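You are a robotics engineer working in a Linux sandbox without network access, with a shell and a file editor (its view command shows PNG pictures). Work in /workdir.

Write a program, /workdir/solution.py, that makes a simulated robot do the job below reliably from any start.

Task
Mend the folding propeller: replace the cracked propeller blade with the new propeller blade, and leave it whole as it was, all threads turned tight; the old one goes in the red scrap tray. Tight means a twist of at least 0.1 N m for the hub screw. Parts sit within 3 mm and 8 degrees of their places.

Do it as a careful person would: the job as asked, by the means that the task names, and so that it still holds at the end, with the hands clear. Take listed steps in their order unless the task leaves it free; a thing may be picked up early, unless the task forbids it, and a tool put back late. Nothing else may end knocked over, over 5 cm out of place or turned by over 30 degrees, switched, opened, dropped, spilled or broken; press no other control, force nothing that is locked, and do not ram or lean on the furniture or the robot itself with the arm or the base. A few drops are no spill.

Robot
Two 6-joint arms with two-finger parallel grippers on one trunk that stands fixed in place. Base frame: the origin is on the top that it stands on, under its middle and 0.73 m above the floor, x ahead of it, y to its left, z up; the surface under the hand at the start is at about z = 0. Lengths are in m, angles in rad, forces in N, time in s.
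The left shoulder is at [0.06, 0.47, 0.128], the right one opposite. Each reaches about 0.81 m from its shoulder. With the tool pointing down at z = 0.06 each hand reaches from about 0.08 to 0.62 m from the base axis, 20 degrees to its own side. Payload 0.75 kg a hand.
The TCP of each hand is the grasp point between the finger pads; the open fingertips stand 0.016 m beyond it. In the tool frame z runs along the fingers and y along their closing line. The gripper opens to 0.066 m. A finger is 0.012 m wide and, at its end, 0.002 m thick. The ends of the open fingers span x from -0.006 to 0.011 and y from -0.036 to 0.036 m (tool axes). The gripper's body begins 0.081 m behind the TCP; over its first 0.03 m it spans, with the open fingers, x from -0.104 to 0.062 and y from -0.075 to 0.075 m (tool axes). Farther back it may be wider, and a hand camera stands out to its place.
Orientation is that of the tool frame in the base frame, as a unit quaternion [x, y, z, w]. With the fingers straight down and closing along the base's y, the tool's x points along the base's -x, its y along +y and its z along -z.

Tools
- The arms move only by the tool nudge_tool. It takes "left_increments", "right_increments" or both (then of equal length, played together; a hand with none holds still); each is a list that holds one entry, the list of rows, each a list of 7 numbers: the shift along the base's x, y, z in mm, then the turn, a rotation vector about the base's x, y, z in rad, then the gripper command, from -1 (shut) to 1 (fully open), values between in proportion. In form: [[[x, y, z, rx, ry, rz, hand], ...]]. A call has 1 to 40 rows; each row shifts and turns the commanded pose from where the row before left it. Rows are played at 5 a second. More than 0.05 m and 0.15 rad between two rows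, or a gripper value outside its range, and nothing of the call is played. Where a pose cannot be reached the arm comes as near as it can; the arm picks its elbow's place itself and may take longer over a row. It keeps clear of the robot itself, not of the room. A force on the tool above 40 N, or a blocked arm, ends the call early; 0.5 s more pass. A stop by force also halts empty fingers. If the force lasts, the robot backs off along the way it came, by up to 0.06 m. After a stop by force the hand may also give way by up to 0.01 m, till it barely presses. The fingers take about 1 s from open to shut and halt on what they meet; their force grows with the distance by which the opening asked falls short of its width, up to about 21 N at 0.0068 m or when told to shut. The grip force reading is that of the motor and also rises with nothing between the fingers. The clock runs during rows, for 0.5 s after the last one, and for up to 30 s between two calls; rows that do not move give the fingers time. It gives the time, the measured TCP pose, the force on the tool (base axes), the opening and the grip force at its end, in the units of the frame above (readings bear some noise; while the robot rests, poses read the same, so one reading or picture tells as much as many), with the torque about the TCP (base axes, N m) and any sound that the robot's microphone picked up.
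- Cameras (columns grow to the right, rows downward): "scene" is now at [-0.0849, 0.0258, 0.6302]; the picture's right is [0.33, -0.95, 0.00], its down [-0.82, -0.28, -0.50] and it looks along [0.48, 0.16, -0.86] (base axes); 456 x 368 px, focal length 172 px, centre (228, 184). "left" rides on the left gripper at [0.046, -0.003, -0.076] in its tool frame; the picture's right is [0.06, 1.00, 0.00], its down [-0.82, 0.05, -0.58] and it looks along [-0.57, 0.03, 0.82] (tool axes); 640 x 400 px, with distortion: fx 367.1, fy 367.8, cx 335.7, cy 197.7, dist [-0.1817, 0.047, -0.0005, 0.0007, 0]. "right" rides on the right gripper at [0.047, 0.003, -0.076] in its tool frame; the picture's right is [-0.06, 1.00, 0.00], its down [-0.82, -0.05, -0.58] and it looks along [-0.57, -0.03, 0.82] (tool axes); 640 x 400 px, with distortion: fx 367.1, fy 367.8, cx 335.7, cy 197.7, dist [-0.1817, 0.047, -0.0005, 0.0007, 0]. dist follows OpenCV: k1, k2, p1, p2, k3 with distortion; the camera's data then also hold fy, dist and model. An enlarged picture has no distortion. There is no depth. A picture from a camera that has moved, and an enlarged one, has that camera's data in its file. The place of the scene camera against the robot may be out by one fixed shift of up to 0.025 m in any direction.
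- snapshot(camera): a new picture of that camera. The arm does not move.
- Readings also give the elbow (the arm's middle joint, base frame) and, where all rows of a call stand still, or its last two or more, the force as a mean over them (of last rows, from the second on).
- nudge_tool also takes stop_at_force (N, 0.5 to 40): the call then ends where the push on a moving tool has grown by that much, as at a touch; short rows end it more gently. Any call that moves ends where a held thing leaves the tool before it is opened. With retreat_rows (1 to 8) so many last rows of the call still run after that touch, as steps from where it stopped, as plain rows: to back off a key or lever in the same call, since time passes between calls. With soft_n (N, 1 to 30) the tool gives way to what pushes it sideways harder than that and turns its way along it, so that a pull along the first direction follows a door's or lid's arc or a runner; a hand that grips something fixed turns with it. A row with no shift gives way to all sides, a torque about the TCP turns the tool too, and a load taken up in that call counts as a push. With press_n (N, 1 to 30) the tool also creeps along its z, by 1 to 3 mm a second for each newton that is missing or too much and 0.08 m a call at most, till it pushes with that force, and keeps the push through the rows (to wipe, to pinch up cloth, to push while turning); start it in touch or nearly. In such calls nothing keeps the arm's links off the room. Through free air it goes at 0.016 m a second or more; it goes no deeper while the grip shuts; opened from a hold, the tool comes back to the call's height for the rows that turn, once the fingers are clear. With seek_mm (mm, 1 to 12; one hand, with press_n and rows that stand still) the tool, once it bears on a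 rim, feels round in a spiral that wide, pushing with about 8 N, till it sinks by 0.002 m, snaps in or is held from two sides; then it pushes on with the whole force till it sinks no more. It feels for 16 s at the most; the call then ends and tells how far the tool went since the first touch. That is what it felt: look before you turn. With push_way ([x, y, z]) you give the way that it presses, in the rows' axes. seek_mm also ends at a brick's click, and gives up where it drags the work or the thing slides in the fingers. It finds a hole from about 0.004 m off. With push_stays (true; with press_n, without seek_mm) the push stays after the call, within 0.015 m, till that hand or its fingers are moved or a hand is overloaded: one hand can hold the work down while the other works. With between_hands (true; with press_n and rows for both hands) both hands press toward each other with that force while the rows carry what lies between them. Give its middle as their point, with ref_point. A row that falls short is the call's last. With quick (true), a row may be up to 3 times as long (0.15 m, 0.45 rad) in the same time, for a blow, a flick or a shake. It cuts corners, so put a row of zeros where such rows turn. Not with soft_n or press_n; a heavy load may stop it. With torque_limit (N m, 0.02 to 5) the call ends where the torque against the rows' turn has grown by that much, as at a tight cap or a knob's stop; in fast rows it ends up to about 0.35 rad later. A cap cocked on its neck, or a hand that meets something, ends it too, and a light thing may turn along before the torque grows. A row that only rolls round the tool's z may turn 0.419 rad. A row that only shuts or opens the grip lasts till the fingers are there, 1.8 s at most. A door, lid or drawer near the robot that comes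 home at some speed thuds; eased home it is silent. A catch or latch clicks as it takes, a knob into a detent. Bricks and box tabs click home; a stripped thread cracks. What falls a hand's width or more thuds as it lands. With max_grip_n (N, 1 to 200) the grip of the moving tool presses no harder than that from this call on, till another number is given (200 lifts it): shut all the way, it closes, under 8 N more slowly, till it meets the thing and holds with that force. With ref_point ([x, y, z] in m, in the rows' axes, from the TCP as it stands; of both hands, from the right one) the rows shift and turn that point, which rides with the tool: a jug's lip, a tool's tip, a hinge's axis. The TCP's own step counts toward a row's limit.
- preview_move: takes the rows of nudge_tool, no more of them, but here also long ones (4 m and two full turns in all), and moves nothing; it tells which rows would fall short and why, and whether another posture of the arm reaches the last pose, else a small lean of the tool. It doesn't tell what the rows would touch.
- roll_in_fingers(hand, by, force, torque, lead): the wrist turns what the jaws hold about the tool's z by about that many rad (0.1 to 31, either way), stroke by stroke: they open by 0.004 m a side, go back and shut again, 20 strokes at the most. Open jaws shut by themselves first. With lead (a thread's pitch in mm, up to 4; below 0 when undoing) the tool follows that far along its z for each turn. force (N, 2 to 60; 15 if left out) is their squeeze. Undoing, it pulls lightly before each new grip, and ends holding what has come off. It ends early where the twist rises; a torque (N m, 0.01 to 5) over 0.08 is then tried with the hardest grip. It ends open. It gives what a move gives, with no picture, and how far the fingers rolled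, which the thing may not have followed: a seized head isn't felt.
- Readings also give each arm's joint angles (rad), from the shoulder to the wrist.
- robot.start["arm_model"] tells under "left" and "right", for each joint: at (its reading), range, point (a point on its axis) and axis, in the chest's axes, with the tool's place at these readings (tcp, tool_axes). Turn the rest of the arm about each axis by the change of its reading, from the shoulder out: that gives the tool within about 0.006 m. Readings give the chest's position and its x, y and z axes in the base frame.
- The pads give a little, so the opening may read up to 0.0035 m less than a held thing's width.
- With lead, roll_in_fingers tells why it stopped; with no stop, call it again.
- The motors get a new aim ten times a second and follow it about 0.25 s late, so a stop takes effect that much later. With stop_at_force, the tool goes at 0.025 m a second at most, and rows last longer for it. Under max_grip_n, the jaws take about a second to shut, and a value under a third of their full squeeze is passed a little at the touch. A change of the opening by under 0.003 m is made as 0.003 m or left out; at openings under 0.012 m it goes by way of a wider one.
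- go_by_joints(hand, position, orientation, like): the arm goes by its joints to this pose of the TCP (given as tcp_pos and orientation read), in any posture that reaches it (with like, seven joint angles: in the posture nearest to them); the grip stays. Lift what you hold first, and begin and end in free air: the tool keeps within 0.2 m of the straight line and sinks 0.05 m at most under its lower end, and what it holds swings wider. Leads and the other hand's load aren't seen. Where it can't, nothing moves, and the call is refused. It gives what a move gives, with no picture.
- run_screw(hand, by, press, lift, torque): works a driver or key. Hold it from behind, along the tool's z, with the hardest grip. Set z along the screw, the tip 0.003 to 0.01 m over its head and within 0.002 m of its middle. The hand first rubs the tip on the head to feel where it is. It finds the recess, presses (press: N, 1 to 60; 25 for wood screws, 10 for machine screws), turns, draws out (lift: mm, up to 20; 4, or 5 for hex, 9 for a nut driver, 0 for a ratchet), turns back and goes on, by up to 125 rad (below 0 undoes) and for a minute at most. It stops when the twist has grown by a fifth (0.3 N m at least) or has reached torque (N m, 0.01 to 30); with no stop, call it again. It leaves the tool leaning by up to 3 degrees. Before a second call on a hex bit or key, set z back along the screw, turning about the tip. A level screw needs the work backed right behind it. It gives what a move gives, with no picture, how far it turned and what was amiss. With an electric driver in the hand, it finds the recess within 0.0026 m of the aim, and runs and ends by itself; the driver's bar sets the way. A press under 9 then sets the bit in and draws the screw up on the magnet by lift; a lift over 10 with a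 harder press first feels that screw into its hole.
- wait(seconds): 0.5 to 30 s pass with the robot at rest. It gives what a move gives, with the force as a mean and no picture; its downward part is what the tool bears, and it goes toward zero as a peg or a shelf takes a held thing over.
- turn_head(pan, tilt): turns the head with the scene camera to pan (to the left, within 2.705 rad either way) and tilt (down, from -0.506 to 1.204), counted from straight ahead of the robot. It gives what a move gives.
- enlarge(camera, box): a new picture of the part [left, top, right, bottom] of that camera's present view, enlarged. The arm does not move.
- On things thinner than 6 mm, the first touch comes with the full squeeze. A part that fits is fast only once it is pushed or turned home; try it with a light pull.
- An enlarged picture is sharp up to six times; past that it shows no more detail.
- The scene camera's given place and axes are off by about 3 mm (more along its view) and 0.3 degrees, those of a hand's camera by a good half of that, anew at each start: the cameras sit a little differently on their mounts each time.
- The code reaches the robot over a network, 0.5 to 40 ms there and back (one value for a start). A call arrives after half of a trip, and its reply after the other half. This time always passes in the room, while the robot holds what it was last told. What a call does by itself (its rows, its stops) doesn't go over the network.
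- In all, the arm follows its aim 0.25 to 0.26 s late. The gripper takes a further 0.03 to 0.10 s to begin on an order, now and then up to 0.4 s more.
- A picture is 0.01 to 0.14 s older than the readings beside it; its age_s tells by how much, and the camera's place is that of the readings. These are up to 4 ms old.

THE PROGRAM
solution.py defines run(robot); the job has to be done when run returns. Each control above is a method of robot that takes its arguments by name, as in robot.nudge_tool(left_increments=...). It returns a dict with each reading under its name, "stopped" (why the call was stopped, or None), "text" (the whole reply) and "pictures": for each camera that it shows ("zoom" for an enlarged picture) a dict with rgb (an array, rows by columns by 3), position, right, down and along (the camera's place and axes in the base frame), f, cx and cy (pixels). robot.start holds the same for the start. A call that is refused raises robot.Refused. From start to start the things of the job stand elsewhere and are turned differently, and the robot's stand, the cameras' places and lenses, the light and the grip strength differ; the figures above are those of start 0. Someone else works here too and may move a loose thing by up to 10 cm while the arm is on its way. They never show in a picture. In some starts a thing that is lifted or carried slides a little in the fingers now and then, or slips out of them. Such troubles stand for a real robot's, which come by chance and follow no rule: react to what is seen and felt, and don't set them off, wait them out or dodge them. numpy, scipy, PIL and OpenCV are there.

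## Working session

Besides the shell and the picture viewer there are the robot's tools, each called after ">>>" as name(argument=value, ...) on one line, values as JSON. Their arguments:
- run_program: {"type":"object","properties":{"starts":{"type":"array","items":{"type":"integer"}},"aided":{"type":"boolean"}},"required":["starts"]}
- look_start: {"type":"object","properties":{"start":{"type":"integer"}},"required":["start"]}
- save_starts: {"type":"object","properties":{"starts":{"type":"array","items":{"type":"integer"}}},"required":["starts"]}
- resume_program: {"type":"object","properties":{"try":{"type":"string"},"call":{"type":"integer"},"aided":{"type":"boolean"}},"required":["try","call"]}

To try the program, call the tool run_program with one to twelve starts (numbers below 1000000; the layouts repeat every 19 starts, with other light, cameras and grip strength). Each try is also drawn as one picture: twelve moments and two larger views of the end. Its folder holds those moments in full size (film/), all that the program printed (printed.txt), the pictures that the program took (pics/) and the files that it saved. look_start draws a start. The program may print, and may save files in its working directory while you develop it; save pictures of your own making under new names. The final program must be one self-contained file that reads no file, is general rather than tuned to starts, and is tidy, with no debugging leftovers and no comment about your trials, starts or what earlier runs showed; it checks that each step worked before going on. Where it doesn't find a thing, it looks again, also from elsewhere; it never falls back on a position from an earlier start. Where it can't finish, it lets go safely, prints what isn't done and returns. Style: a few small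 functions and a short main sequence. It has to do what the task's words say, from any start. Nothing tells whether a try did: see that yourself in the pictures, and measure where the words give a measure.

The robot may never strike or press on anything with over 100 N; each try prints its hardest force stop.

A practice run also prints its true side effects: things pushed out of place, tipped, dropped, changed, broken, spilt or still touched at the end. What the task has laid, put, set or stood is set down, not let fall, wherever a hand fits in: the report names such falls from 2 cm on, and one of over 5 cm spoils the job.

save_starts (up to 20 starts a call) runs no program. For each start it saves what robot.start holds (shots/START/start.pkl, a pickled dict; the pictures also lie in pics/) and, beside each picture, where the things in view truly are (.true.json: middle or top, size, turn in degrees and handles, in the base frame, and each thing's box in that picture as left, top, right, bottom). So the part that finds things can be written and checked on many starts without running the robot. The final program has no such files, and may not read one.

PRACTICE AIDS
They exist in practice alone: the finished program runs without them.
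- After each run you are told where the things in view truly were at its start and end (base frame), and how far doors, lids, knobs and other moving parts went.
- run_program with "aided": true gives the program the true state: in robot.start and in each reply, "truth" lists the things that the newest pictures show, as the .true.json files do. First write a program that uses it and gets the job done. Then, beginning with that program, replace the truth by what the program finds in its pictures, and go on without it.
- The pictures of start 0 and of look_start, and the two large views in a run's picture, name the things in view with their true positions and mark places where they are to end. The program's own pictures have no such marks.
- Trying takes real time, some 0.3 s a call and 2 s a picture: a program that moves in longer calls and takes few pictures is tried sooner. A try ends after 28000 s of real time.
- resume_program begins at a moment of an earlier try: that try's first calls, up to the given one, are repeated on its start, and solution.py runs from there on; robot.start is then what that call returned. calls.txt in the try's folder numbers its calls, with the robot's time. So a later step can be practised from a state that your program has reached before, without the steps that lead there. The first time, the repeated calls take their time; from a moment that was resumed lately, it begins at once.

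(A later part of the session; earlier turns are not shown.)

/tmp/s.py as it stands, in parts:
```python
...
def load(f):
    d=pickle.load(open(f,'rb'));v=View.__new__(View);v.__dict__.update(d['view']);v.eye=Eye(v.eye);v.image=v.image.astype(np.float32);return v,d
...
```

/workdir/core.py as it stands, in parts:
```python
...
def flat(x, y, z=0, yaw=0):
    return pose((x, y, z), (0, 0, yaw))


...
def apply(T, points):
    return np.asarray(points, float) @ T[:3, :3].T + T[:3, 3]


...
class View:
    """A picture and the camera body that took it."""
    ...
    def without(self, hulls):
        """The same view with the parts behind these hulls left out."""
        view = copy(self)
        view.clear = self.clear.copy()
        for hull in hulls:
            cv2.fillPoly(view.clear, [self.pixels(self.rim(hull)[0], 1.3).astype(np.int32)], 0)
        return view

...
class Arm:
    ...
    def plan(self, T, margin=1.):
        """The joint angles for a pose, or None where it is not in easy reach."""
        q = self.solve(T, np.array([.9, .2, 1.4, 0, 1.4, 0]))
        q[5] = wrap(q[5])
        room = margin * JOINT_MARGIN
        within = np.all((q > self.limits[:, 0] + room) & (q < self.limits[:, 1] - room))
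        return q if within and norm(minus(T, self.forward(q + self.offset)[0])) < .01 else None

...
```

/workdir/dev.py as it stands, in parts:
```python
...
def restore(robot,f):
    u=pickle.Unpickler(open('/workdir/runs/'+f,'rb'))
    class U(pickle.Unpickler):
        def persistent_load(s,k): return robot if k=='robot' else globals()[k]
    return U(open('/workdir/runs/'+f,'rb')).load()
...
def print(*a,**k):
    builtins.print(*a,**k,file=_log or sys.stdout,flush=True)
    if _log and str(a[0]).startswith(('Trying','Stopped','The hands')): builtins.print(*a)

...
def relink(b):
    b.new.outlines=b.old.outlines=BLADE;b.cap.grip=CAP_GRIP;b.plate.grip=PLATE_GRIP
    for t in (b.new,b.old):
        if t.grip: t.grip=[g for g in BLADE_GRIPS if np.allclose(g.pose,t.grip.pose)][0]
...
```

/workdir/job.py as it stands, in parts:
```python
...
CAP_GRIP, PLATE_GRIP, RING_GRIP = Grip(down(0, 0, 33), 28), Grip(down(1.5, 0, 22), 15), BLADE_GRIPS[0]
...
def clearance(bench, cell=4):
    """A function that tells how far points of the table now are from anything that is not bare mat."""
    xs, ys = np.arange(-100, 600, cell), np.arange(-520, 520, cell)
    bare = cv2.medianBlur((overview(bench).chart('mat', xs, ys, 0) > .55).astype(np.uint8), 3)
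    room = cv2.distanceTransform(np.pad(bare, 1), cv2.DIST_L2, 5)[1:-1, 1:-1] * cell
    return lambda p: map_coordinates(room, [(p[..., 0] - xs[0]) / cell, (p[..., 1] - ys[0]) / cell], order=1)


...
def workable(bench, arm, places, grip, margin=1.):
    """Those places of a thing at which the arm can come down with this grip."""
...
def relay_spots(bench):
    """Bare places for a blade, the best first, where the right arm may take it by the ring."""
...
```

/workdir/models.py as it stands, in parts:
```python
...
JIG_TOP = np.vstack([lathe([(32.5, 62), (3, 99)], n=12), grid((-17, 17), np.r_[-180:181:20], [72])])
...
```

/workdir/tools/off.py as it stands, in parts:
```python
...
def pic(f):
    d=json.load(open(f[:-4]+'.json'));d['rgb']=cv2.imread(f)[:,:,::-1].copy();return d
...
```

View /workdir/runs/084_start9/v028_locate.png

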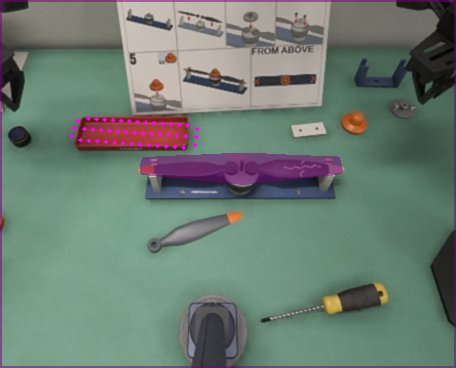

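View /workdir/runs/084_start3/v028_locate.png

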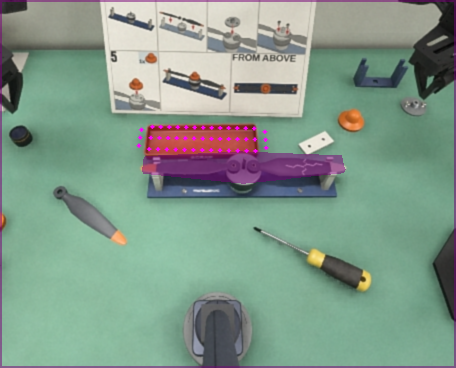

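```bash
cd /workdir && cat tools/off.py; python3 -c "
import pickle
for i,l in enumerate(pickle.load(open('layouts.pkl','rb'))): print(i,{k:tuple(round(a,3) for a in v) for k,v in l.items()})"; ls runs/084_start3/pics | tail -8; ls runs/084_start9/pics | tail -8; cd tools; python3 plan.py
```

```text
"""offline harness: from off import *"""
import json,glob,sys,os
OFF=1
exec(''.join(open('/workdir/'+f).read() for f in ('core.py','models.py','job.py','dev.py')))
def pic(f):
    d=json.load(open(f[:-4]+'.json'));d['rgb']=cv2.imread(f)[:,:,::-1].copy();return d
def ortho(v,T,xs,ys,z,scale=4):
    X,Y=np.meshgrid(np.arange(*xs,1/scale),np.arange(*ys,1/scale)[::-1]);u=v.project(apply(T,np.dstack([X,Y,X*0+z]))).astype(np.float32)
    im=np.clip(cv2.remap(v.image,u[...,0],u[...,1],cv2.INTER_LINEAR)*1.3,0,255).astype(np.uint8)[:,:,::-1].copy()
    for x in range(int(np.ceil(xs[0]/10)*10),int(xs[1]),10):
        for y in range(int(np.ceil(ys[0]/5)*5),int(ys[1]),5): cv2.circle(im,(int((x-xs[0])*scale),int((ys[1]-y)*scale)),1,(0,255,255) if y else (255,0,255),-1)
        cv2.putText(im,str(x),(int((x-xs[0])*scale)-8,10),0,.33,(255,255,255))
    return im
0 {'new': (0.125, 0.093, -66.0), 'hub': (0.305, 0.0), 'tray': (0.42, 0.22, -90.0), 'blk': (0.43, 0.017, -120.0), 'drv': (0.115, -0.178, 106.0)}
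1 {'new': (0.194, 0.057, -133.0), 'hub': (0.355, -0.05), 'tray': (0.47, 0.17, -90.0), 'drv': (0.173, -0.236, 78.0), 'blk': (0.423, -0.137, -96.0)}
2 {'new': (0.185, 0.082, 171.0), 'hub': (0.355, -0.05), 'tray': (0.47, 0.17, -90.0), 'drv': (0.377, -0.308, 45.0), 'blk': (0.455, -0.158, -113.0)}
3 {'new': (0.19, 0.233, -125.0), 'hub': (0.255, -0.05), 'tray': (0.347, 0.028, -89.0), 'blk': (0.347, -0.211, -62.0), 'drv': (0.115, -0.156, 61.0)}
4 {'new': (0.162, -0.085, -46.0), 'hub': (0.355, -0.15), 'tray': (0.47, 0.07, -90.0), 'drv': (0.269, -0.349, 114.0), 'blk': (0.462, -0.307, -124.0)}
5 {'new': (0.061, 0.144, 33.0), 'hub': (0.305, -0.05), 'blk': (0.402, -0.201, -113.0), 'tray': (0.42, 0.17, -90.0), 'drv': (0.134, -0.133, 118.0)}
6 {'new': (0.142, 0.074, -128.0), 'hub': (0.305, -0.05), 'tray': (0.42, 0.17, -90.0), 'blk': (0.386, -0.032, -77.0), 'drv': (0.156, -0.258, 78.0)}
7 {'new': (0.173, 0.041, -155.0), 'hub': (0.355, -0.05), 'blk': (0.459, -0.202, -72.0), 'drv': (0.175, -0.215, 52.0), 'tray': (0.47, 0.17, -90.0)}
8 {'new': (0.191, 0.049, -26.0), 'hub': (0.355, -0.05), 'tray': (0.47, 0.17, -90.0), 'blk': (0.462, -0.112, -117.0), 'drv': (0.165, -0.235, 67.0)}
9 {'new': (0.164, 0.031, -69.0), 'tray': (0.37, 0.17, -90.0), 'blk': (0.382, -0.201, -83.0), 'drv': (0.037, -0.174, 102.0)}
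10 {'new': (0.228, 0.184, 71.0), 'hub': (0.305, -0.1), 'tray': (0.42, 0.12, -90.0), 'blk': (0.4, -0.156, -108.0), 'drv': (0.143, -0.237, 109.0)}
11 {'new': (0.185, 0.105, 28.0), 'hub': (0.355, -0.05), 'drv': (0.24, -0.141, 92.0), 'tray': (0.47, 0.17, -90.0), 'blk': (0.461, -0.139, -57.0)}
12 {'new': (0.156, 0.084, -91.0), 'hub': (0.305, -0.05), 'tray': (0.42, 0.17, -90.0), 'blk': (0.429, -0.169, -122.0), 'drv': (0.127, -0.152, 92.0)}
13 {'new': (0.309, 0.201, -4.0), 'hub': (0.355, -0.1), 'drv': (0.23, -0.281, 114.0), 'blk': (0.485, -0.187, -80.0), 'tray': (0.47, 0.12, -90.0)}
14 {'new': (0.179, 0.053, 30.0), 'hub': (0.355, -0.1), 'tray': (0.47, 0.12, -90.0), 'drv': (0.126, -0.173, 122.0), 'blk': (0.507, -0.134, -90.0)}
15 {'new': (0.129, 0.074, -79.0), 'hub': (0.305, -0.1), 'tray': (0.42, 0.12, -90.0), 'blk': (0.419, -0.137, -107.0), 'drv': (0.123, -0.203, 111.0)}
16 {'new': (0.175, 0.003, -171.0), 'hub': (0.355, -0.05), 'blk': (0.433, -0.214, -109.0), 'drv': (0.229, -0.258, 85.0), 'tray': (0.424, 0.05, -90.0)}
17 {'new': (0.061, 0.107, 178.0), 'hub': (0.305, -0.1), 'tray': (0.42, 0.12, -90.0), 'blk': (0.408, -0.122, -104.0), 'drv': (0.142, -0.205, 65.0)}
18 {'new': (0.186, 0.161, 144.0), 'hub': (0.305, -0.1), 'tray': (0.42, 0.12, -90.0), 'blk': (0.406, -0.13, -117.0), 'drv': (0.11, -0.225, 91.0)}
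528_zoom.json
528_zoom.png
530_scene.json
530_scene.png
531_zoom.json
531_zoom.png
533_scene.json
533_scene.png
516_zoom.json
516_zoom.png
517_zoom.json
517_zoom.png
518_zoom.json
518_zoom.png
520_scene.json
520_scene.png
0 [305.   0.] [(63, True), (49, True)] r# (440 -470 0) r# (370 -250 89) l#[0] (420 298 -89) | r#[46] (220 -8 -89) r#[0] 1.9s
1 [355. -50.] [(63, True), (56, True)] r# (440 -470 0) r# (400 -300 89) r#[0] (236 4 -75) l#[0] (470 248 -89) | l#[0] (236 4 -75) r#[0] 3.5s
2 [355. -50.] [(63, True), (56, True)] r# (440 -470 0) r# (430 -370 89) r#[0] (236 4 -135) l#[0] (470 248 -89) | l#[0] (236 4 -135) r#[0] 3.4s
3 [255. -50.] [(63, True), (47, True)] r# (440 -470 0) r# (370 -250 89) r#[0] (348 -49 90) | l#[0] (188 16 150) r#[0] 1.6s
4 [ 355. -150.] [(63, True), (63, True)] r# (440 -470 0) r# (440 -370 89) r#[0] (236 4 59) l#[0] (470 148 -89) | r#[20] (244 -20 89) r#[0] 3.3s
5 [305. -50.] [(63, True), (52, True)] r# (440 -470 0) r# (400 -300 89) r#[0] (220 4 -89) l#[0] (420 248 -89) | l#[42] (220 4 89) r#[0] 3.1s
6 [305. -50.] [(63, True), (52, True)] r# (440 -470 0) r# (400 -300 89) r#[0] (220 4 -150) l#[0] (420 248 -89) | l#[0] (220 4 -150) r#[0] 3.7s
7 [355. -50.] [(63, True), (56, True)] r# (440 -470 0) r# (400 -300 89) r#[0] (236 -8 -135) l#[0] (470 248 -89) | l#[0] (236 -8 -135) r#[0] 3.7s
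8 [355. -50.] [(63, True), (56, True)] r# (440 -470 0) r# (400 -300 89) r#[0] (212 -32 -165) l#[0] (470 248 -89) | l#[8] (260 -56 165) r#[0] 4.5s
9 [255. -50.] [(63, True), (47, True)] r# (440 -470 0) r# (370 -250 89) r#[0] (332 4 0) l#[0] (370 248 -89) | l#[15] (332 4 0) r#[0] 2.0s
10 [ 305. -100.] [(63, True), (55, True)] r# (440 -470 0) r# (400 -300 89) r#[0] (220 4 -89) l#[0] (420 198 -89) | l#[0] (220 4 -89) r#[0] 3.7s
11 [355. -50.] [(63, True), (56, True)] r# (440 -470 0) r# (400 -300 89) r#[0] (236 16 -165) l#[0] (470 248 -89) | l#[6] (244 16 -165) r#[0] 4.1s
12 [305. -50.] [(63, True), (52, True)] r# (440 -470 0) r# (400 -300 89) r#[0] (220 4 -89) l#[0] (420 248 -89) | l#[0] (220 4 -89) r#[0] 3.5s
13 [ 355. -100.] [(63, True), (60, True)] r# (440 -470 0) r# (420 -350 89) r#[0] (236 4 -75) l#[0] (470 198 -89) | l#[0] (236 4 -75) r#[0] 3.6s
14 [ 355. -100.] [(63, True), (60, True)] r# (440 -470 0) r# (420 -350 89) r#[0] (236 4 -89) l#[0] (470 198 -89) | l#[18] (276 4 -135) r#[0] 3.6s
15 [ 305. -100.] [(63, True), (55, True)] r# (440 -470 0) r# (400 -300 89) r#[0] (220 4 89) l#[0] (420 198 -89) | l#[23] (204 40 -89) r#[0] 3.6s
16 [355. -50.] [(63, True), (56, True)] r# (440 -470 0) r# (400 -300 89) r#[0] (220 -56 -150) l#[0] (424 128 -89) | r#[0] 2.4s
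17 [ 305. -100.] [(63, True), (55, True)] r# (440 -470 0) r# (400 -300 89) r#[0] (220 4 -135) l#[0] (420 198 -89) | l#[7] (204 4 89) r#[0] 3.3s
18 [ 305. -100.] [(63, True), (55, True)] r# (440 -470 0) r# (400 -300 89) r#[0] (220 4 135) l#[0] (420 198 -89) | l#[0] (220 4 135) r#[0] 3.5s
```

```bash
cd /workdir && grep -n "enlarge" runs/084_start3/calls.txt | tail -4 | cut -c1-160; grep -n "enlarge" runs/084_start9/calls.txt | tail -4| cut -c1-160; cat > tools/relay.py <<'E'
from off import *
import off,time;G=off.__dict__
for run,stage_,f in (('084_start3','fit_blade','531_zoom'),('084_start9','scrap','518_zoom')):
    b=restore(None,run+'/end.pkl');relink(b)
    v=View(pic('/workdir/runs/%s/pics/%s.png'%(run,f)),b.head.eye,b.head.gains).without([apply(b.jig.pose,JIG_TOP)])
    G['overview']=lambda b:v
    room=clearance(b)
    print(run,np.degrees(b.right.offset),np.degrees(b.left.offset),b.right.limits[0],b.left.limits[0])
    for x in range(420,120,-20): print(x,' '.join('%3d'%room(np.array([[x,y]]))[0] for y in range(200,-260,-20)))
    s=relay_spots(b);print(len(s))
    for m in (2,1,.5): print(m,[len(list(workable(b,b.right,s,RING_GRIP,m)))])
    for y in range(60,-160,-30): print(y,min([x for x in range(100,300,2) if b.right.plan(flat(x,y,0,1.5)@RING_GRIP.pose,1) is not None] or [0]),end='; ')
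    print()
E
cd tools; python3 relay.py
```

```text
460:460 581.3 s enlarge
474:474 602.8 s enlarge
482:482 615.5 s enlarge
485:485 616.9 s enlarge
470:470 569.9 s enlarge
471:471 570.0 s enlarge
472:472 570.0 s enlarge
473:473 570.5 s enlarge
084_start3 [-1.562 -0.493  0.802  2.816  1.084 -0.487] [ 0.199 -0.813  0.498  1.678 -1.951 -0.84 ] [-3.054  1.349] [-3.054  1.344]
420  12  12  12   8   8   8   8   4   4   4   4   4   0   0   0   0   0   0   0   0   4  23  33
400  32  32  14   0   0   0   0   0   0   0   0   0   0   0   0   8  20  16  16  16  17  28  24
380  52  32  12   0   0   0   0   0   0   0   0   0   0   0   0   8  28  36  36  28  19  11   4
360  52  32  12   0   0   0   0   0   0   0   0   0   0   0   0   8  28  40  25  11   4   0   0
340  52  32  12   0   0   0   0   0   0   0   0   0   0   0   0   8  19  20  20   0   0   0   4
320  53  33  14   0   0   0   0   0   0   0   0   0   0   0   0   0   0   0   0   0   0   4   4
300  52  32  12   0   0   0   0   0   0   0   0   0   0   0   0   0   0   0   0   0   0   0   0
280  53  33  14   0   0   0   0   0   0   0   0   0   0   0   0   0   0   0   0   0   0   0   0
260  58  42  28  12   0   0   0   0   0   0   0   0   0   0   0   0   0   0   0   0   0   0   5
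240  42  52  32  12   0   0   0   0   0   0   0   0   0   4   0   0   0   0   0   0   0   0   8
220  28  42  34  16   8   8   8   8   8   4   4   4   4   4   4   4   4   4   4   4   4   4  11
200  14  26  39  31  28  28  28  28  28  24  24  24  24  24  24  24  24  24  24  24  24  24  26
180   0  11  22  36  48  48  48  48  47  44  44  44  44  44  44  37  38  44  44  44  44  44  46
160   0   0   8  23  42  62  68  68  67  64  64  64  64  51  31  17  19  28  37  36  43  53  60
140  11   0   0  20  40  60  80  88  87  84  84  84  68  48  28   8   4  11  17  16  25  35  43
167
2 [10]
1 [17]
0.5 [17]
60 208; 30 198; 0 190; -30 182; -60 174; -90 166; -120 158; -150 150; 
084_start9 [ 0.376  0.393 -0.007 -0.673  0.055 -2.74 ] [ 1.118  0.078  0.084 -1.164 -0.511 -1.013] [-3.054  1.346] [-3.054  1.343]
420   0   0   0   0   0   0   0   0  12  12  12  16  16  16  16  20  20  20  20  23  20  20  21
400   0   0   0   0   0   0   0   0  16  32  32  35  36  36  36  40  40  29  11   4   0   0   5
380   0   0   0   0   0   0   0   0  16  36  52  55  56  56  56  56  48  28   8   0   0   0   0
360   0   0   0   0   0   0   0   0  16  36  39  36  36  36  36  36  39  29  11   4   4   8   8
340   0   0   0   0   0   0   0   0  16  20  20  16  16  16  16  16  20  20  24  24  24  24  25
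320  12  12  12   4   4   4   4   0   0   0   0   0   0   0   0   0   0   0   4   4   4   4   8
300  32  29  11   0   0   0   0   0   0   0   0   0   0   0   0   0   0   0   0   0   0   0   0
280  48  28   8   0   0   0   0   0   0   0   0   0   0   0   0   0   0   0   0   0   0   0   0
260  52  36  22   8   0   0   0   0   0   0   0   0   0   0   0   0   0   0   0   0   0   0   5
240  64  48  28   8   0   0   0   0   0   0   0   0   0   4   0   0   0   0   0   0   0   0   8
220  69  49  29  11   4   4   4   4   4   4   4   4   4   4   4   4   4   4   4   4   4   4  11
200  73  55  39  26  24  24  24  24  23  17  14   8   4  11  24  24  24  24  24  24  24  24  26
180  83  67  54  45  37  31  19  11   4   0   0   0   0   8  28  44  44  44  44  44  44  44  46
160  87  67  47  31  17  16   4   0   0   0   0   8  14  23  36  52  64  64  64  64  64  64  66
140  84  64  44  24   4   0   0   0   4   8  16  25  33  40  51  64  80  84  84  84  84  81  76
153
2 [59]
1 [78]
0.5 [78]
60 190; 30 182; 0 176; -30 168; -60 160; -90 154; -120 146; -150 138; 
```

```bash
cd /workdir && for s in 15 0; do awk '/===== fit_cap/{p=1} p' runs/084_start$s/log.txt | tr -s ' ' | cut -c1-170 | head -34; done; awk '/===== remove_cap/{p=1} p' runs/084_start15/log.txt | tr -s ' ' | cut -c1-170 | head -16; cat tools/mont.py
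```

```text
===== fit_cap 1261.9
 TRUTH ('cracked', [(420, 119, 9, -90, 0)]) ('blade', [(305, -4, 67, 90, 0), (304, -196, 67, -90, 0), (420, 119, 9, -90, 0)]) ('hub plate', [(305, -100, 80, -87, 0)]) ('h
 fit85 spinner cap True 46 80 rel [-1.1 -1.5 -2.6 -0.1 0. -0. ] at [ 415.8 -351.3 0.1 -0. -0. -0.1]
 agree spinner cap [1. 1.]
 fit86 spinner cap True 76 127 rel [-0.2 0.5 0.8 -0. -0.1 0.1] at [ 416.6 -351.4 0. -0. -0. -0.2]
 agree spinner cap [0.99 1. ]
 fit87 spinner cap True 188 294 rel [ 0. -0.2 0.5 0.1 -0. 0. ] at [ 417. -351.4 0. -0. -0. -0.2]
 agree spinner cap [1. 1.]
at r t1278 [-0.4 -0.7 0.9 -0.2 -0.1 -0. ] F [-3.4 -0.9 -2.2] gap 39.8 
shut r t1278 [-0.4 -0.7 0.9 -0.2 -0.1 -0. ] F [ 2.4 0.7 -1.1] gap 26.2 
up r t1282 [-0.6 0.1 1. 0.1 -0. 0. ] F [-1.2 -1.3 -3.2] gap 26.2 
 fit88 spinner cap True 114 207 rel [-0.1 0.9 3.2 0.5 -0. 0. ] at [311.5 -98.6 115.3 0.3 0.4 0. ]
in hand spinner cap [-3.2 0.2 3. -0.2 -0.5 -0. ] gap 26.2 [(308, -99, 136, -90, 1)]
 fit89 spinner cap True 121 206 rel [-0. 0. 0. 0. -0. 0.] at [311.5 -98.7 115.3 0.3 0.4 -0. ]
 fit90 propeller jig True 47 142 rel [ 0.1 -0.9 -0.7 0.1 0. -0. ] at [306.9 -99.5 0. 0. -0.1 0. ]
 fit91 spinner cap True 114 209 rel [-0.1 -1.2 -0.5 -1.3 0.1 0. ] at [307.3 -98.5 103.5 0.3 -1.3 -0. ]
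 fit92 propeller jig True 46 108 rel [-0.3 -0. -0.2 0. -0. -0. ] at [306.9 -99.5 0. 0. -0.1 0. ]
in [ 0.3 -3.8 13.3 -0.5 -0.3 -0. ] [-2.9, -2.5, -3.6] [(305, -103, 109, -90, 0)]
seated [ 2.8 -2.1 1.1 0.8 -1.2 -0.2] [0.2, -1.2, 17.2] [(306, -103, 101, -89, 1)]
 fit93 spinner cap True 84 323 rel [-0.2 1.3 0.2 -0.1 0. 0. ] at [307.4 -99.8 75.1 0.1 -0.1 0. ]
left [ 0.5 -0.2 0.1 0. 0. -0. ] [4.5, 5.4, 0.3] [(305, -103, 101, -91, 13)]
Trying again: the spinner cap did not snap on
 TRUTH ('cracked', [(420, 119, 9, -90, 0)]) ('blade', [(305, -4, 67, 90, 0), (304, -196, 67, -90, 0), (420, 119, 9, -90, 0)]) ('hub plate', [(305, -100, 80, -87, 0)]) ('h
 fit94 spinner cap False 54 312 rel [-0. 0. 0. 0. -0. -0.] at [306.9 -99.6 75. 0. -0.1 0. ]
locate spinner cap 0.62 [ 371.4 -111.8 0. 0. 0. 0. ]
locate spinner cap 0.65 [397.4 -97.8 0. 0. 0. 0. ]
locate spinner cap 0.70 [365.4 -35.8 0. 0. 0. 0. ]
 fit98 spinner cap False 0 59 rel [-0. 0. -0. 0. 0. -0.] at [365.4 -35.8 -0. -0. -0. 0. ]
 fit99 spinner cap False 0 89 rel [-0. 0. 0. -0. -0. -0.] at [365.4 -35.8 -0. -0. -0. 0. ]
Trying again: the spinner cap is not where it was
 TRUTH ('cracked', [(420, 119, 9, -90, 0)]) ('blade', [(305, -4, 67, 90, 0), (304, -196, 67, -90, 0), (420, 119, 9, -90, 0)]) ('hub plate', [(305, -100, 80, -87, 0)]) ('h
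locate spinner cap 0.62 [ 371.4 -113.8 0. 0. 0. 0. ]
locate spinner cap 0.72 [ 361.4 -117.8 0. 0. 0. 0. ]
 fit102 spinner cap True 21 59 rel [-1.8 2.2 -1.7 0. -0. -0. ] at [ 358.6 -116.1 0. -0. -0. 0.1]
===== fit_cap 1333.8
 TRUTH ('cracked', [(422, 221, 9, 89, 0)]) ('blade', [(305, 96, 67, 90, 0), (304, -96, 67, -90, 0), (422, 221, 9, 89, 0)]) ('hub plate', [(305, 1, 80, -88, 0)]) ('hub scr
 fit85 spinner cap True 50 85 rel [ 1.8 1.1 -1.9 -0.3 0.2 0.1] at [ 400. -298. 0.1 -0. -0. -0.4]
 agree spinner cap [1. 1.]
 fit86 spinner cap True 79 127 rel [-0.3 -0. 0. -0. -0. 0. ] at [ 399.8 -298.3 0.1 -0. -0. -0.4]
 agree spinner cap [1. 1.]
 fit87 spinner cap True 200 303 rel [ 0.2 0.3 0.3 0. -0. 0. ] at [ 400.4 -298.1 0.1 -0. -0. -0.5]
 agree spinner cap [1. 1.]
at r t1349 [-1. 0.2 -1. -0.2 0.2 0.2] F [ 4.1 2.8 -4.7] gap 40.0 
shut r t1350 [-0.8 -0.2 -1. -0.1 0.3 0.2] F [4.3 3.1 0.4] gap 26.5 
up r t1353 [ 1.3 0.9 1.7 0.3 -0.4 0.3] F [ 3.5 1.7 -1.2] gap 26.5 
 fit88 spinner cap True 121 209 rel [-0. 0.3 3.5 0.5 -0. -0. ] at [307.1 -3. 112.9 -0.3 0.5 -0.8]
in hand spinner cap [-3.4 0.1 1.6 -0.1 -0.2 0.2] gap 26.5 [(308, 1, 133, -90, 0)]
 fit89 spinner cap True 119 202 rel [-0. 0. 0. -0. -0. 0.] at [307.2 -3. 113.4 -0.2 0.5 -0.8]
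 fit90 propeller jig False 12 138 rel [ 0. 0. 0. 0. -0. 0.] at [302.9 -3.1 0.1 -0. -0.1 -0.7]
 fit91 spinner cap True 97 197 rel [-0.1 -1. -0.4 -1. 0. 0. ] at [303.3 -2. 98.1 -0.4 -1. -0.7]
 fit92 propeller jig True 51 91 rel [-0.7 1.2 1.6 -0.2 -0.1 0. ] at [302.9 -3.1 0.1 -0. -0.1 -0.7]
in [ 0.6 1.3 18. 0.5 -0.6 -0.2] [-5.3, -10.7, -5.9] [(307, 1, 112, -90, 1)]
seated [ 3. 3.6 5. 2.4 -1.5 -0.4] [1.2, 3.4, 12.8] [(310, 2, 101, -90, 14)]
 fit93 spinner cap False 26 207 rel [-0. 0. -0. 0. 0. -0.] at [303.3 -3.3 108.1 0.3 -0.3 -0.4]
 fit94 propeller jig True 34 110 rel [-0.2 -1.1 -0.3 0.1 -0. -0.1] at [302.9 -3.1 0.1 -0. -0.1 -0.7]
in [-2. -0.9 14.5 -0.7 0.6 -0. ] [-4.4, -10.9, -5.9] [(305, -1, 109, -90, 16)]
 !! right t1388.0 snap
seated [-3.7 0.2 -4.9 -0.2 0.4 -0.1] [-1.5, -1.3, 9.5] [(305, 0, 94, -90, 0)]
 fit95 spinner cap True 161 316 rel [ 0.1 -0.7 -0.3 0. -0. -0. ] at [302.5 -3. 75.1 -0. -0.1 -0.7]
left [-0.3 0.1 -0. -0. -0. -0. ] [4.5, 10.9, 3.1] [(305, 0, 94, -90, 0)]
===== end 1399.3
 TRUTH ('cracked', [(422, 221, 9, 89, 0)]) ('blade', [(305, 96, 67, 90, 0), (304, -96, 67, -90, 0), (422, 221, 9, 89, 0)]) ('hub plate', [(305, 1, 80, -88, 0)]) ('hub scr
===== remove_cap 38.8
 TRUTH ('cracked', [(305, -196, 67, -90, 0)]) ('blade', [(305, -4, 67, 90, 0), (129, 74, 5, -79, 0), (305, -196, 67, -90, 0)]) ('hub plate', [(305, -100, 80, -90, 0)]) ('
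carry spinner cap right [ 0. 0. 33. 0. 0. 0.] to [ 420. -350. 0. 0. 0. -0.]
 fit14 spinner cap True 91 136 rel [ 0.4 0.1 0. -0.1 0.1 0. ] at [306.8 -97.9 75. 0. -0. 0. ]
 fit15 spinner cap True 89 130 rel [-0.4 0.4 -0.1 -0.1 -0. -0. ] at [306.7 -97.9 75. 0. -0. 0. ]
 fit16 spinner cap True 206 295 rel [ 0.3 0.2 -0.3 -0. 0.1 0. ] at [306.8 -97.8 75. 0. -0. 0. ]
at r t53 [ 0.5 0.3 -0.8 0.1 -0.1 0. ] F [ 4.3 4.7 -0.6] gap 40.0 
shut r t54 [ 0.6 0.5 -0.8 0.1 -0.1 0. ] F [ 1.6 2.5 -0.5] gap 27.6 
 !! right t57.7 pop
up r t58 [-0.2 -0.3 0.7 0. 0. 0. ] F [ 1.6 4.5 -0.1] gap 27.6 pop
 fit17 spinner cap True 137 220 rel [-0.1 -0.2 0.2 0.6 -0. -0.1] at [ 420.1 -349.7 32.5 0. 0.4 0.1]
in hand spinner cap [ 0.3 0.1 -0.4 0.1 -0.7 -0. ] gap 27.6 [(417, -353, 51, -90, 0)]
set r t67 [-1.2 -0.7 -0.7 0. -0.1 -0. ] F [-6.6 -1.8 -2.6] gap 27.6 
===== remove_plate 73.7
 TRUTH ('cracked', [(305, -196, 67, -90, 0)]) ('blade', [(305, -4, 67, 90, 0), (129, 74, 5, -79, 0), (305, -196, 67, -90, 0)]) ('hub plate', [(305, -100, 80, -90, 0)]) ('
 fit18 propeller jig True 89 181 rel [ 0.7 -0.9 0.3 0.1 0.3 0.1] at [307.1 -97.6 0. 0. -0. 0. ]
import sys
from PIL import Image, ImageDraw
# usage: mont.py out cols scale files...
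out,cols,sc=sys.argv[1],int(sys.argv[2]),float(sys.argv[3]); fs=sys.argv[4:]
ims=[Image.open(f).convert('RGB') for f in fs]
ims=[m.resize((int(m.width*sc),int(m.height*sc)),Image.LANCZOS) for m in ims]
w=max(m.width for m in ims);h=max(m.height for m in ims)
W=Image.new('RGB',(w*cols,h*((len(ims)+cols-1)//cols)))
for i,m in enumerate(ims):
    ImageDraw.Draw(m).text((3,3),'/'.join(fs[i].split('/')[-3:]).replace('/pics',''),fill=(255,255,0))
    W.paste(m,((i%cols)*w,(i//cols)*h))
W.save(out)
```

```bash
cd /workdir && R=runs/084_start15; python3 tools/mont.py /tmp/m.png 2 .8 $R/v016* $R/v017* $R/v087* $R/v088* $R/v092* $R/v093*; grep -n -A3 "127[5-9]\.\|128[0-3]\." $R/calls.txt | cut -c1-140 | head -14
```

```text
969:969 1276.0 s nudge_tool
970:970 1277.6 s nudge_tool
971:971 1278.5 s nudge_tool
972:972 1281.9 s nudge_tool
973:973 1283.7 s nudge_tool
974-974 1286.7 s nudge_tool
975-975 1287.8 s nudge_tool
976-976 1288.8 s wait
```

View /tmp/m.png

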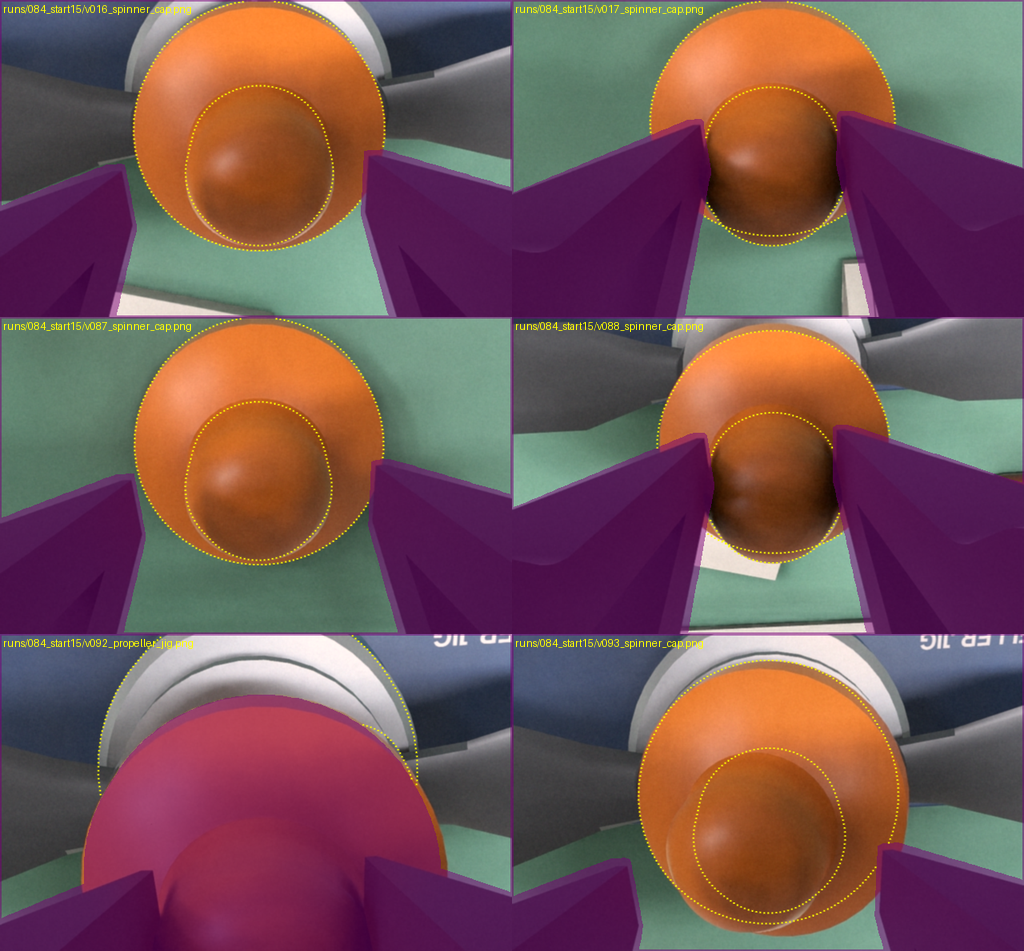

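```bash
cd /workdir && cat tools/turns.py; for s in 15 0 1 4; do echo S$s; awk '/===== tighten/{p=1} /===== fit_cap/{p=0} p' runs/084_start$s/log.txt | grep -E '^  s|!!' | tr -s ' ' | awk '{ if ($1=="!!" || $5<0.42) print }' | cut -c1-112; done
```

```text
import re,sys,glob,numpy as np
for f in sorted(glob.glob('/workdir/runs/%s_start*/log.txt'%sys.argv[1])):
    S={}
    for l in open(f):
        m=re.match(r'  s (\S+) (\S+) out (\S+) h (\S+) sh (\S+) (D?) *\[(.*?)\] \[(.*?)\] (?:T z(\S+) (\S+) e(\S+))? y(\S+) w(\S+) L(\S+)',l)
        if m: S.setdefault((int(m[2]),int(m[1])),[]).append([float(m[i] or 'nan') for i in(3,4,5,9,10,11,14)])
    for (way,x),a in S.items():
        a=np.array(a);y=a[:,4];ok=~np.isnan(y);d=(-way*np.diff(y[ok])+100)%360-100
        c=(6-a[0,0] if way>0 else a[0,0])+np.r_[0,np.cumsum(d)]/360;true=6-c if way>0 else c;eh=a[ok,1]-np.clip(true,0,6)
        print(f.split('/')[-2][9:],way,x,'n',len(a),'out %.2f true %.2f'%(a[-1,0],true[-1]),'herr %.1f %.1f %.1f'%(eh.min(),eh.mean(),eh.max()),'ang %.0f L %.2f'%(np.nanmax(abs(a[:,5])),a[:,6].min()),'step %.0f..%.0f'%(d[:-8].min(),d[:-8].max()),(np.round(true[-8:]*360).astype(int).tolist() if way>0 else ''))
S15
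 s -18 1 out 0.36 h 1.6 sh 0.99 [-0.3 0.8 0.7] [-0.4 0.9 0.8] T z0 141 e1 y-0.1 w0.21 L0.86
 s -18 1 out 0.18 h 1.2 sh 1.01 D [-0.6 0.6 2.8] [-0.4 1.9 3.2] T z0 79 e-0 y-0.2 w0.24 L0.86
 s -18 1 out 0.01 h 0.1 sh 0.99 D [-0.8 2.2 3.2] [-0.4 1.3 3.3] T z0 18 e-1 y0.0 w0.19 L0.84
 s -18 1 out -0.07 h -0.0 sh 0.43 D [-0.5 1.3 2.7] [ 0.3 -0.1 3.3] T z-1 -10 e-1 y0.2 w0.22 L0.83
 s -18 1 out -0.08 h -0.0 sh 0.05 D [ 0.4 -0.2 3.3] [-0.1 1.4 2.8] T z-1 -14 e-0 y0.1 w0.25 L0.86
 s -18 1 out -0.08 h -0.2 sh 0.02 D [-0.1 1.4 2.8] [0.5 0.2 3.1] T z-1 -16 e1 y0.2 w0.24 L0.84
 s 18 1 out 0.35 h 0.3 sh 1.07 [ 0.3 -0.7 -0.2] [ 0.8 -0.4 -0.1] T z0 175 e-1 y0.1 w0.19 L0.63
 s 18 1 out 0.21 h 0.3 sh 0.98 D [0.7 0.2 2.6] [-0.1 1.8 2.4] T z0 121 e-0 y0.2 w0.18 L0.63
 s 18 1 out 0.05 h 0.3 sh 1.01 D [-0.8 2.2 2.4] [-0.3 2.1 3. ] T z0 66 e-0 y0.3 w0.21 L0.56
 s 18 1 out 0.04 h 0.3 sh 0.08 D [-0. 0.5 2.9] [0.7 2.3 3.1] T z0 62 e-0 y0.2 w0.21 L0.55
 s 18 1 out -0.01 h 0.1 sh 0.38 D [-0.2 2.3 2.8] [0.5 1.2 2.8] T z0 41 e0 y0.2 w0.20 L0.67
S0
 s -18 1 out 0.41 h 1.9 sh 0.95 [-0.4 0.3 0.7] [-0.2 0.4 0.9] T z0 -147 e-0 y-0.3 w0.18 L0.87
 s -18 1 out 0.23 h 1.5 sh 1.02 D [-0.5 0.8 3.6] [-0.4 1.3 3.1] T z0 149 e-0 y-0.2 w0.23 L0.88
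 s -18 1 out 0.05 h 1.3 sh 1.02 D [-1. 1.6 3.1] [-0.2 0.1 3.1] T z0 86 e-2 y-0.2 w0.21 L0.86
 s -18 1 out -0.12 h -0.9 sh 0.96 D [0.2 0.7 2.5] [-0.5 1.1 2.1] T z0 25 e-1 y0.2 w0.17 L0.85
 s -18 1 out -0.12 h -0.9 sh 0.00 D [-0.7 0. 2.1] [ 0.5 -1.4 3.2] T z0 25 e-1 y0.3 w0.16 L0.83
 s -18 1 out -0.22 h -1.1 sh 0.58 D [1. 0.4 3.3] [-1. -0.2 2.8] T z0 -12 e-1 y0.4 w0.23 L0.84
 s -18 1 out -0.22 h -0.9 sh 0.01 D [0.1 1.9 2.8] [-0.4 0.4 2.7] T z0 -13 e-1 y0.4 w0.23 L0.85
 s -18 1 out -0.23 h -1.1 sh 0.06 D [-0.6 0.8 2.8] [ 0.1 -0.4 2.6] T z0 -16 e-1 y0.6 w0.24 L0.84
 !! right t1066.3 stopped in row 3 (right hand): the held thing left the tool; the commanded pose is now the mea
 !! right t1142.0 stopped in row 3 (right hand): the held thing left the tool; the commanded pose is now the mea
 !! right t1167.7 stopped in row 3 (right hand): the held thing left the tool; the commanded pose is now the mea
 s 18 1 out 0.29 h 1.5 sh 1.18 D [0.8 0.3 3.7] [0.5 1.5 3.6] T z0 -152 e-1 y0.6 w0.19 L0.65
 !! right t1268.4 stopped in row 3 (right hand): the held thing left the tool; the commanded pose is now the mea
 s 18 1 out 0.32 h 1.6 sh -0.21 D [-0.3 1.7 2.5] [ 0.3 -0.2 3.4] T z0 -142 e-0 y0.6 w0.20 L0.68
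 s 18 1 out 0.16 h 1.3 sh 1.13 D [0.6 0.3 3.5] [1.1 2.5 5.1] T z0 163 e-1 y0.6 w0.19 L0.58
 s 18 1 out 0.22 h 1.3 sh -0.40 D [0.6 0.7 4. ] [0.5 1.4 4.4] T z0 93 e-1 y0.6 w0.17 L0.59
 s 18 1 out 0.08 h 1.0 sh 1.02 D [0.1 0.6 3.8] [0.5 1.6 2.7] T z0 41 e0 y0.7 w0.17 L0.65
 s 18 1 out -0.00 h 1.0 sh 0.58 D [-0.4 0.8 3.5] [-0.7 2. 3.7] T z0 14 e-1 y0.5 w0.15 L0.63
 !! right t1309.7 stopped in row 5 (right hand): the held thing left the tool; the commanded pose is now the mea
 s 18 1 out -0.01 h 1.0 sh 0.06 D [-0.3 0.2 3.2] [-0.2 -0.8 3.1] T z0 12 e-2 y0.6 w0.13 L0.66
 s 18 1 out -0.01 h 1.0 sh 0.01 D [0.4 0.2 5.8] [1.3 0.8 4.8] T z0 12 e-2 y0.6 w0.15 L0.65
S1
 s -18 1 out 0.37 h -0.2 sh 0.94 [0.2 1.4 1.1] [-0. 1.2 0.8] T z0 -144 e-0 y0.6 w0.18 L0.84
 s -18 1 out 0.20 h 1.3 sh 0.98 D [0.3 0.7 3.1] [-0.6 2. 3.9] T z0 154 e-1 y0.2 w0.23 L0.87
 s -18 1 out 0.02 h 1.5 sh 1.01 D [-0.1 2.1 4. ] [-1.1 2.7 3.4] T z0 92 e-2 y-0.1 w0.22 L0.87
 s -18 1 out -0.13 h 0.4 sh 0.90 D [-1.1 2.7 3.4] [-1.7 2.7 3.1] T z0 34 e-0 y0.0 w0.19 L0.85
 s -18 1 out -0.30 h 0.3 sh 0.95 D [-1.3 2.4 3.1] [-1.3 2.5 3.6] T z-1 -25 e-1 y0.2 w0.23 L0.86
 s -18 1 out -0.40 h 0.3 sh 0.56 D [-0.9 1. 2.6] [ 1.1 -0.1 3.9] T z0 -61 e-0 y0.2 w0.16 L0.83
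 s -18 1 out -0.44 h 0.1 sh 0.23 D [ 1.7 -0.5 3.3] [0.6 0.3 3.3] T z-1 -74 e-2 y0.2 w0.19 L0.84
 s -18 1 out -0.44 h 0.1 sh 0.01 D [ 1.1 -0.6 3.3] [ 1. -0.3 4. ] T z0 -74 e-2 y0.2 w0.19 L0.85
 s 18 1 out 0.41 h 0.7 sh 0.97 [ 0.3 -0.7 0.3] [ 0.5 -0.4 -0.1] T z0 -126 e0 y0.2 w0.18 L0.64
 s 18 1 out 0.26 h 0.6 sh 1.07 D [0.4 0.1 2.6] [0.3 0.2 2.5] T z0 180 e-3 y0.2 w0.17 L0.60
 s 18 1 out 0.11 h 0.6 sh 0.96 D [-0. -0.4 2.9] [0.6 1. 2.9] T z0 125 e1 y0.3 w0.19 L0.63
 s 18 1 out -0.04 h 0.4 sh 1.06 D [ 1.1 -0.5 2.9] [-1.6 2.6 2.5] T z0 70 e-0 y0.2 w0.21 L0.55
 s 18 1 out -0.04 h 0.3 sh 0.00 D [-1.9 2.8 2.5] [-0.4 1.2 2.6] T z0 71 e-2 y0.2 w0.20 L0.60
 s 18 1 out -0.16 h 0.1 sh 0.79 D [-0.6 1.3 2.6] [-0.4 1.6 2.7] T z-1 28 e-1 y0.1 w0.18 L0.63
 s 18 1 out -0.16 h 0.4 sh -0.02 D [-0.5 0.7 2.6] [0.4 1.7 3.4] T z0 28 e0 y0.2 w0.19 L0.61
 !! right t1217.7 stopped in row 5 (right hand): the held thing left the tool; the commanded pose is now the mea
 s 18 1 out -0.16 h 0.3 sh 0.01 D [0. 1.1 2.5] [ 0.1 -0.1 5.4] T z0 28 e-0 y0.1 w0.19 L0.65
S4
 s -18 1 out 0.34 h 1.5 sh 0.91 [0.5 0.7 0.2] [ 0.7 -0.3 0.2] T z0 128 e1 y-0.2 w0.17 L0.81
 s -18 1 out 0.16 h 0.6 sh 0.98 D [ 0.2 -1.2 2.2] [0.7 0.3 2.6] T z0 67 e-0 y-0.1 w0.22 L0.82
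 s -18 1 out 0.01 h -0.5 sh 0.89 D [0.9 0.4 3.4] [ 0.3 -0.9 2.5] T z0 12 e-2 y0.2 w0.19 L0.81
 s -18 1 out -0.04 h -0.5 sh 0.28 D [ 0.6 -0.7 2.5] [ 0.5 -0.2 2.8] T z0 -6 e-1 y0.2 w0.24 L0.80
 s -18 1 out -0.04 h -0.3 sh -0.00 D [ 0.6 -0. 2.8] [0.5 0.7 3. ] T z-1 -6 e-1 y0.2 w0.22 L0.81
 s 18 1 out 0.37 h 1.0 sh 1.00 [ 0.3 -0.4 0.3] [ 0.4 -1.2 -0.1] T z0 -18 e-0 y0.2 w0.20 L0.62
 s 18 1 out 0.20 h 0.7 sh 1.01 D [ 0.6 -0.5 2.6] [0.5 0.1 2.5] T z0 -79 e-3 y0.2 w0.14 L0.61
 s 18 1 out 0.04 h 0.6 sh 0.90 D [0.6 0.3 3. ] [-1. 2.1 2.5] T z0 -139 e0 y0.2 w0.19 L0.61
 s 18 1 out 0.03 h 0.6 sh 0.07 D [-1.2 1.3 2. ] [ 1.5 -0.2 2.4] T z0 -144 e1 y0.2 w0.14 L0.64
 s 18 1 out -0.09 h 0.6 sh 0.70 D [ 2. -0.4 2.9] [-0.8 1. 2.8] T z0 174 e-1 y0.1 w0.21 L0.59
 !! right t1133.5 stopped in row 5 (right hand): the held thing left the tool; the commanded pose is now the mea
 s 18 1 out -0.09 h 0.6 sh -0.00 D [-1.1 0.7 2.8] [0.2 0.2 5. ] T z0 174 e-1 y0.2 w0.19 L0.60
 !! right t1154.3 stopped in row 5 (right hand): the held thing left the tool; the commanded pose is now the mea
 s 18 1 out -0.10 h 0.6 sh 0.02 D [-0.7 0.7 2.5] [1. 0.2 2.5] T z-1 174 e-2 y0.1 w0.18 L0.60
```

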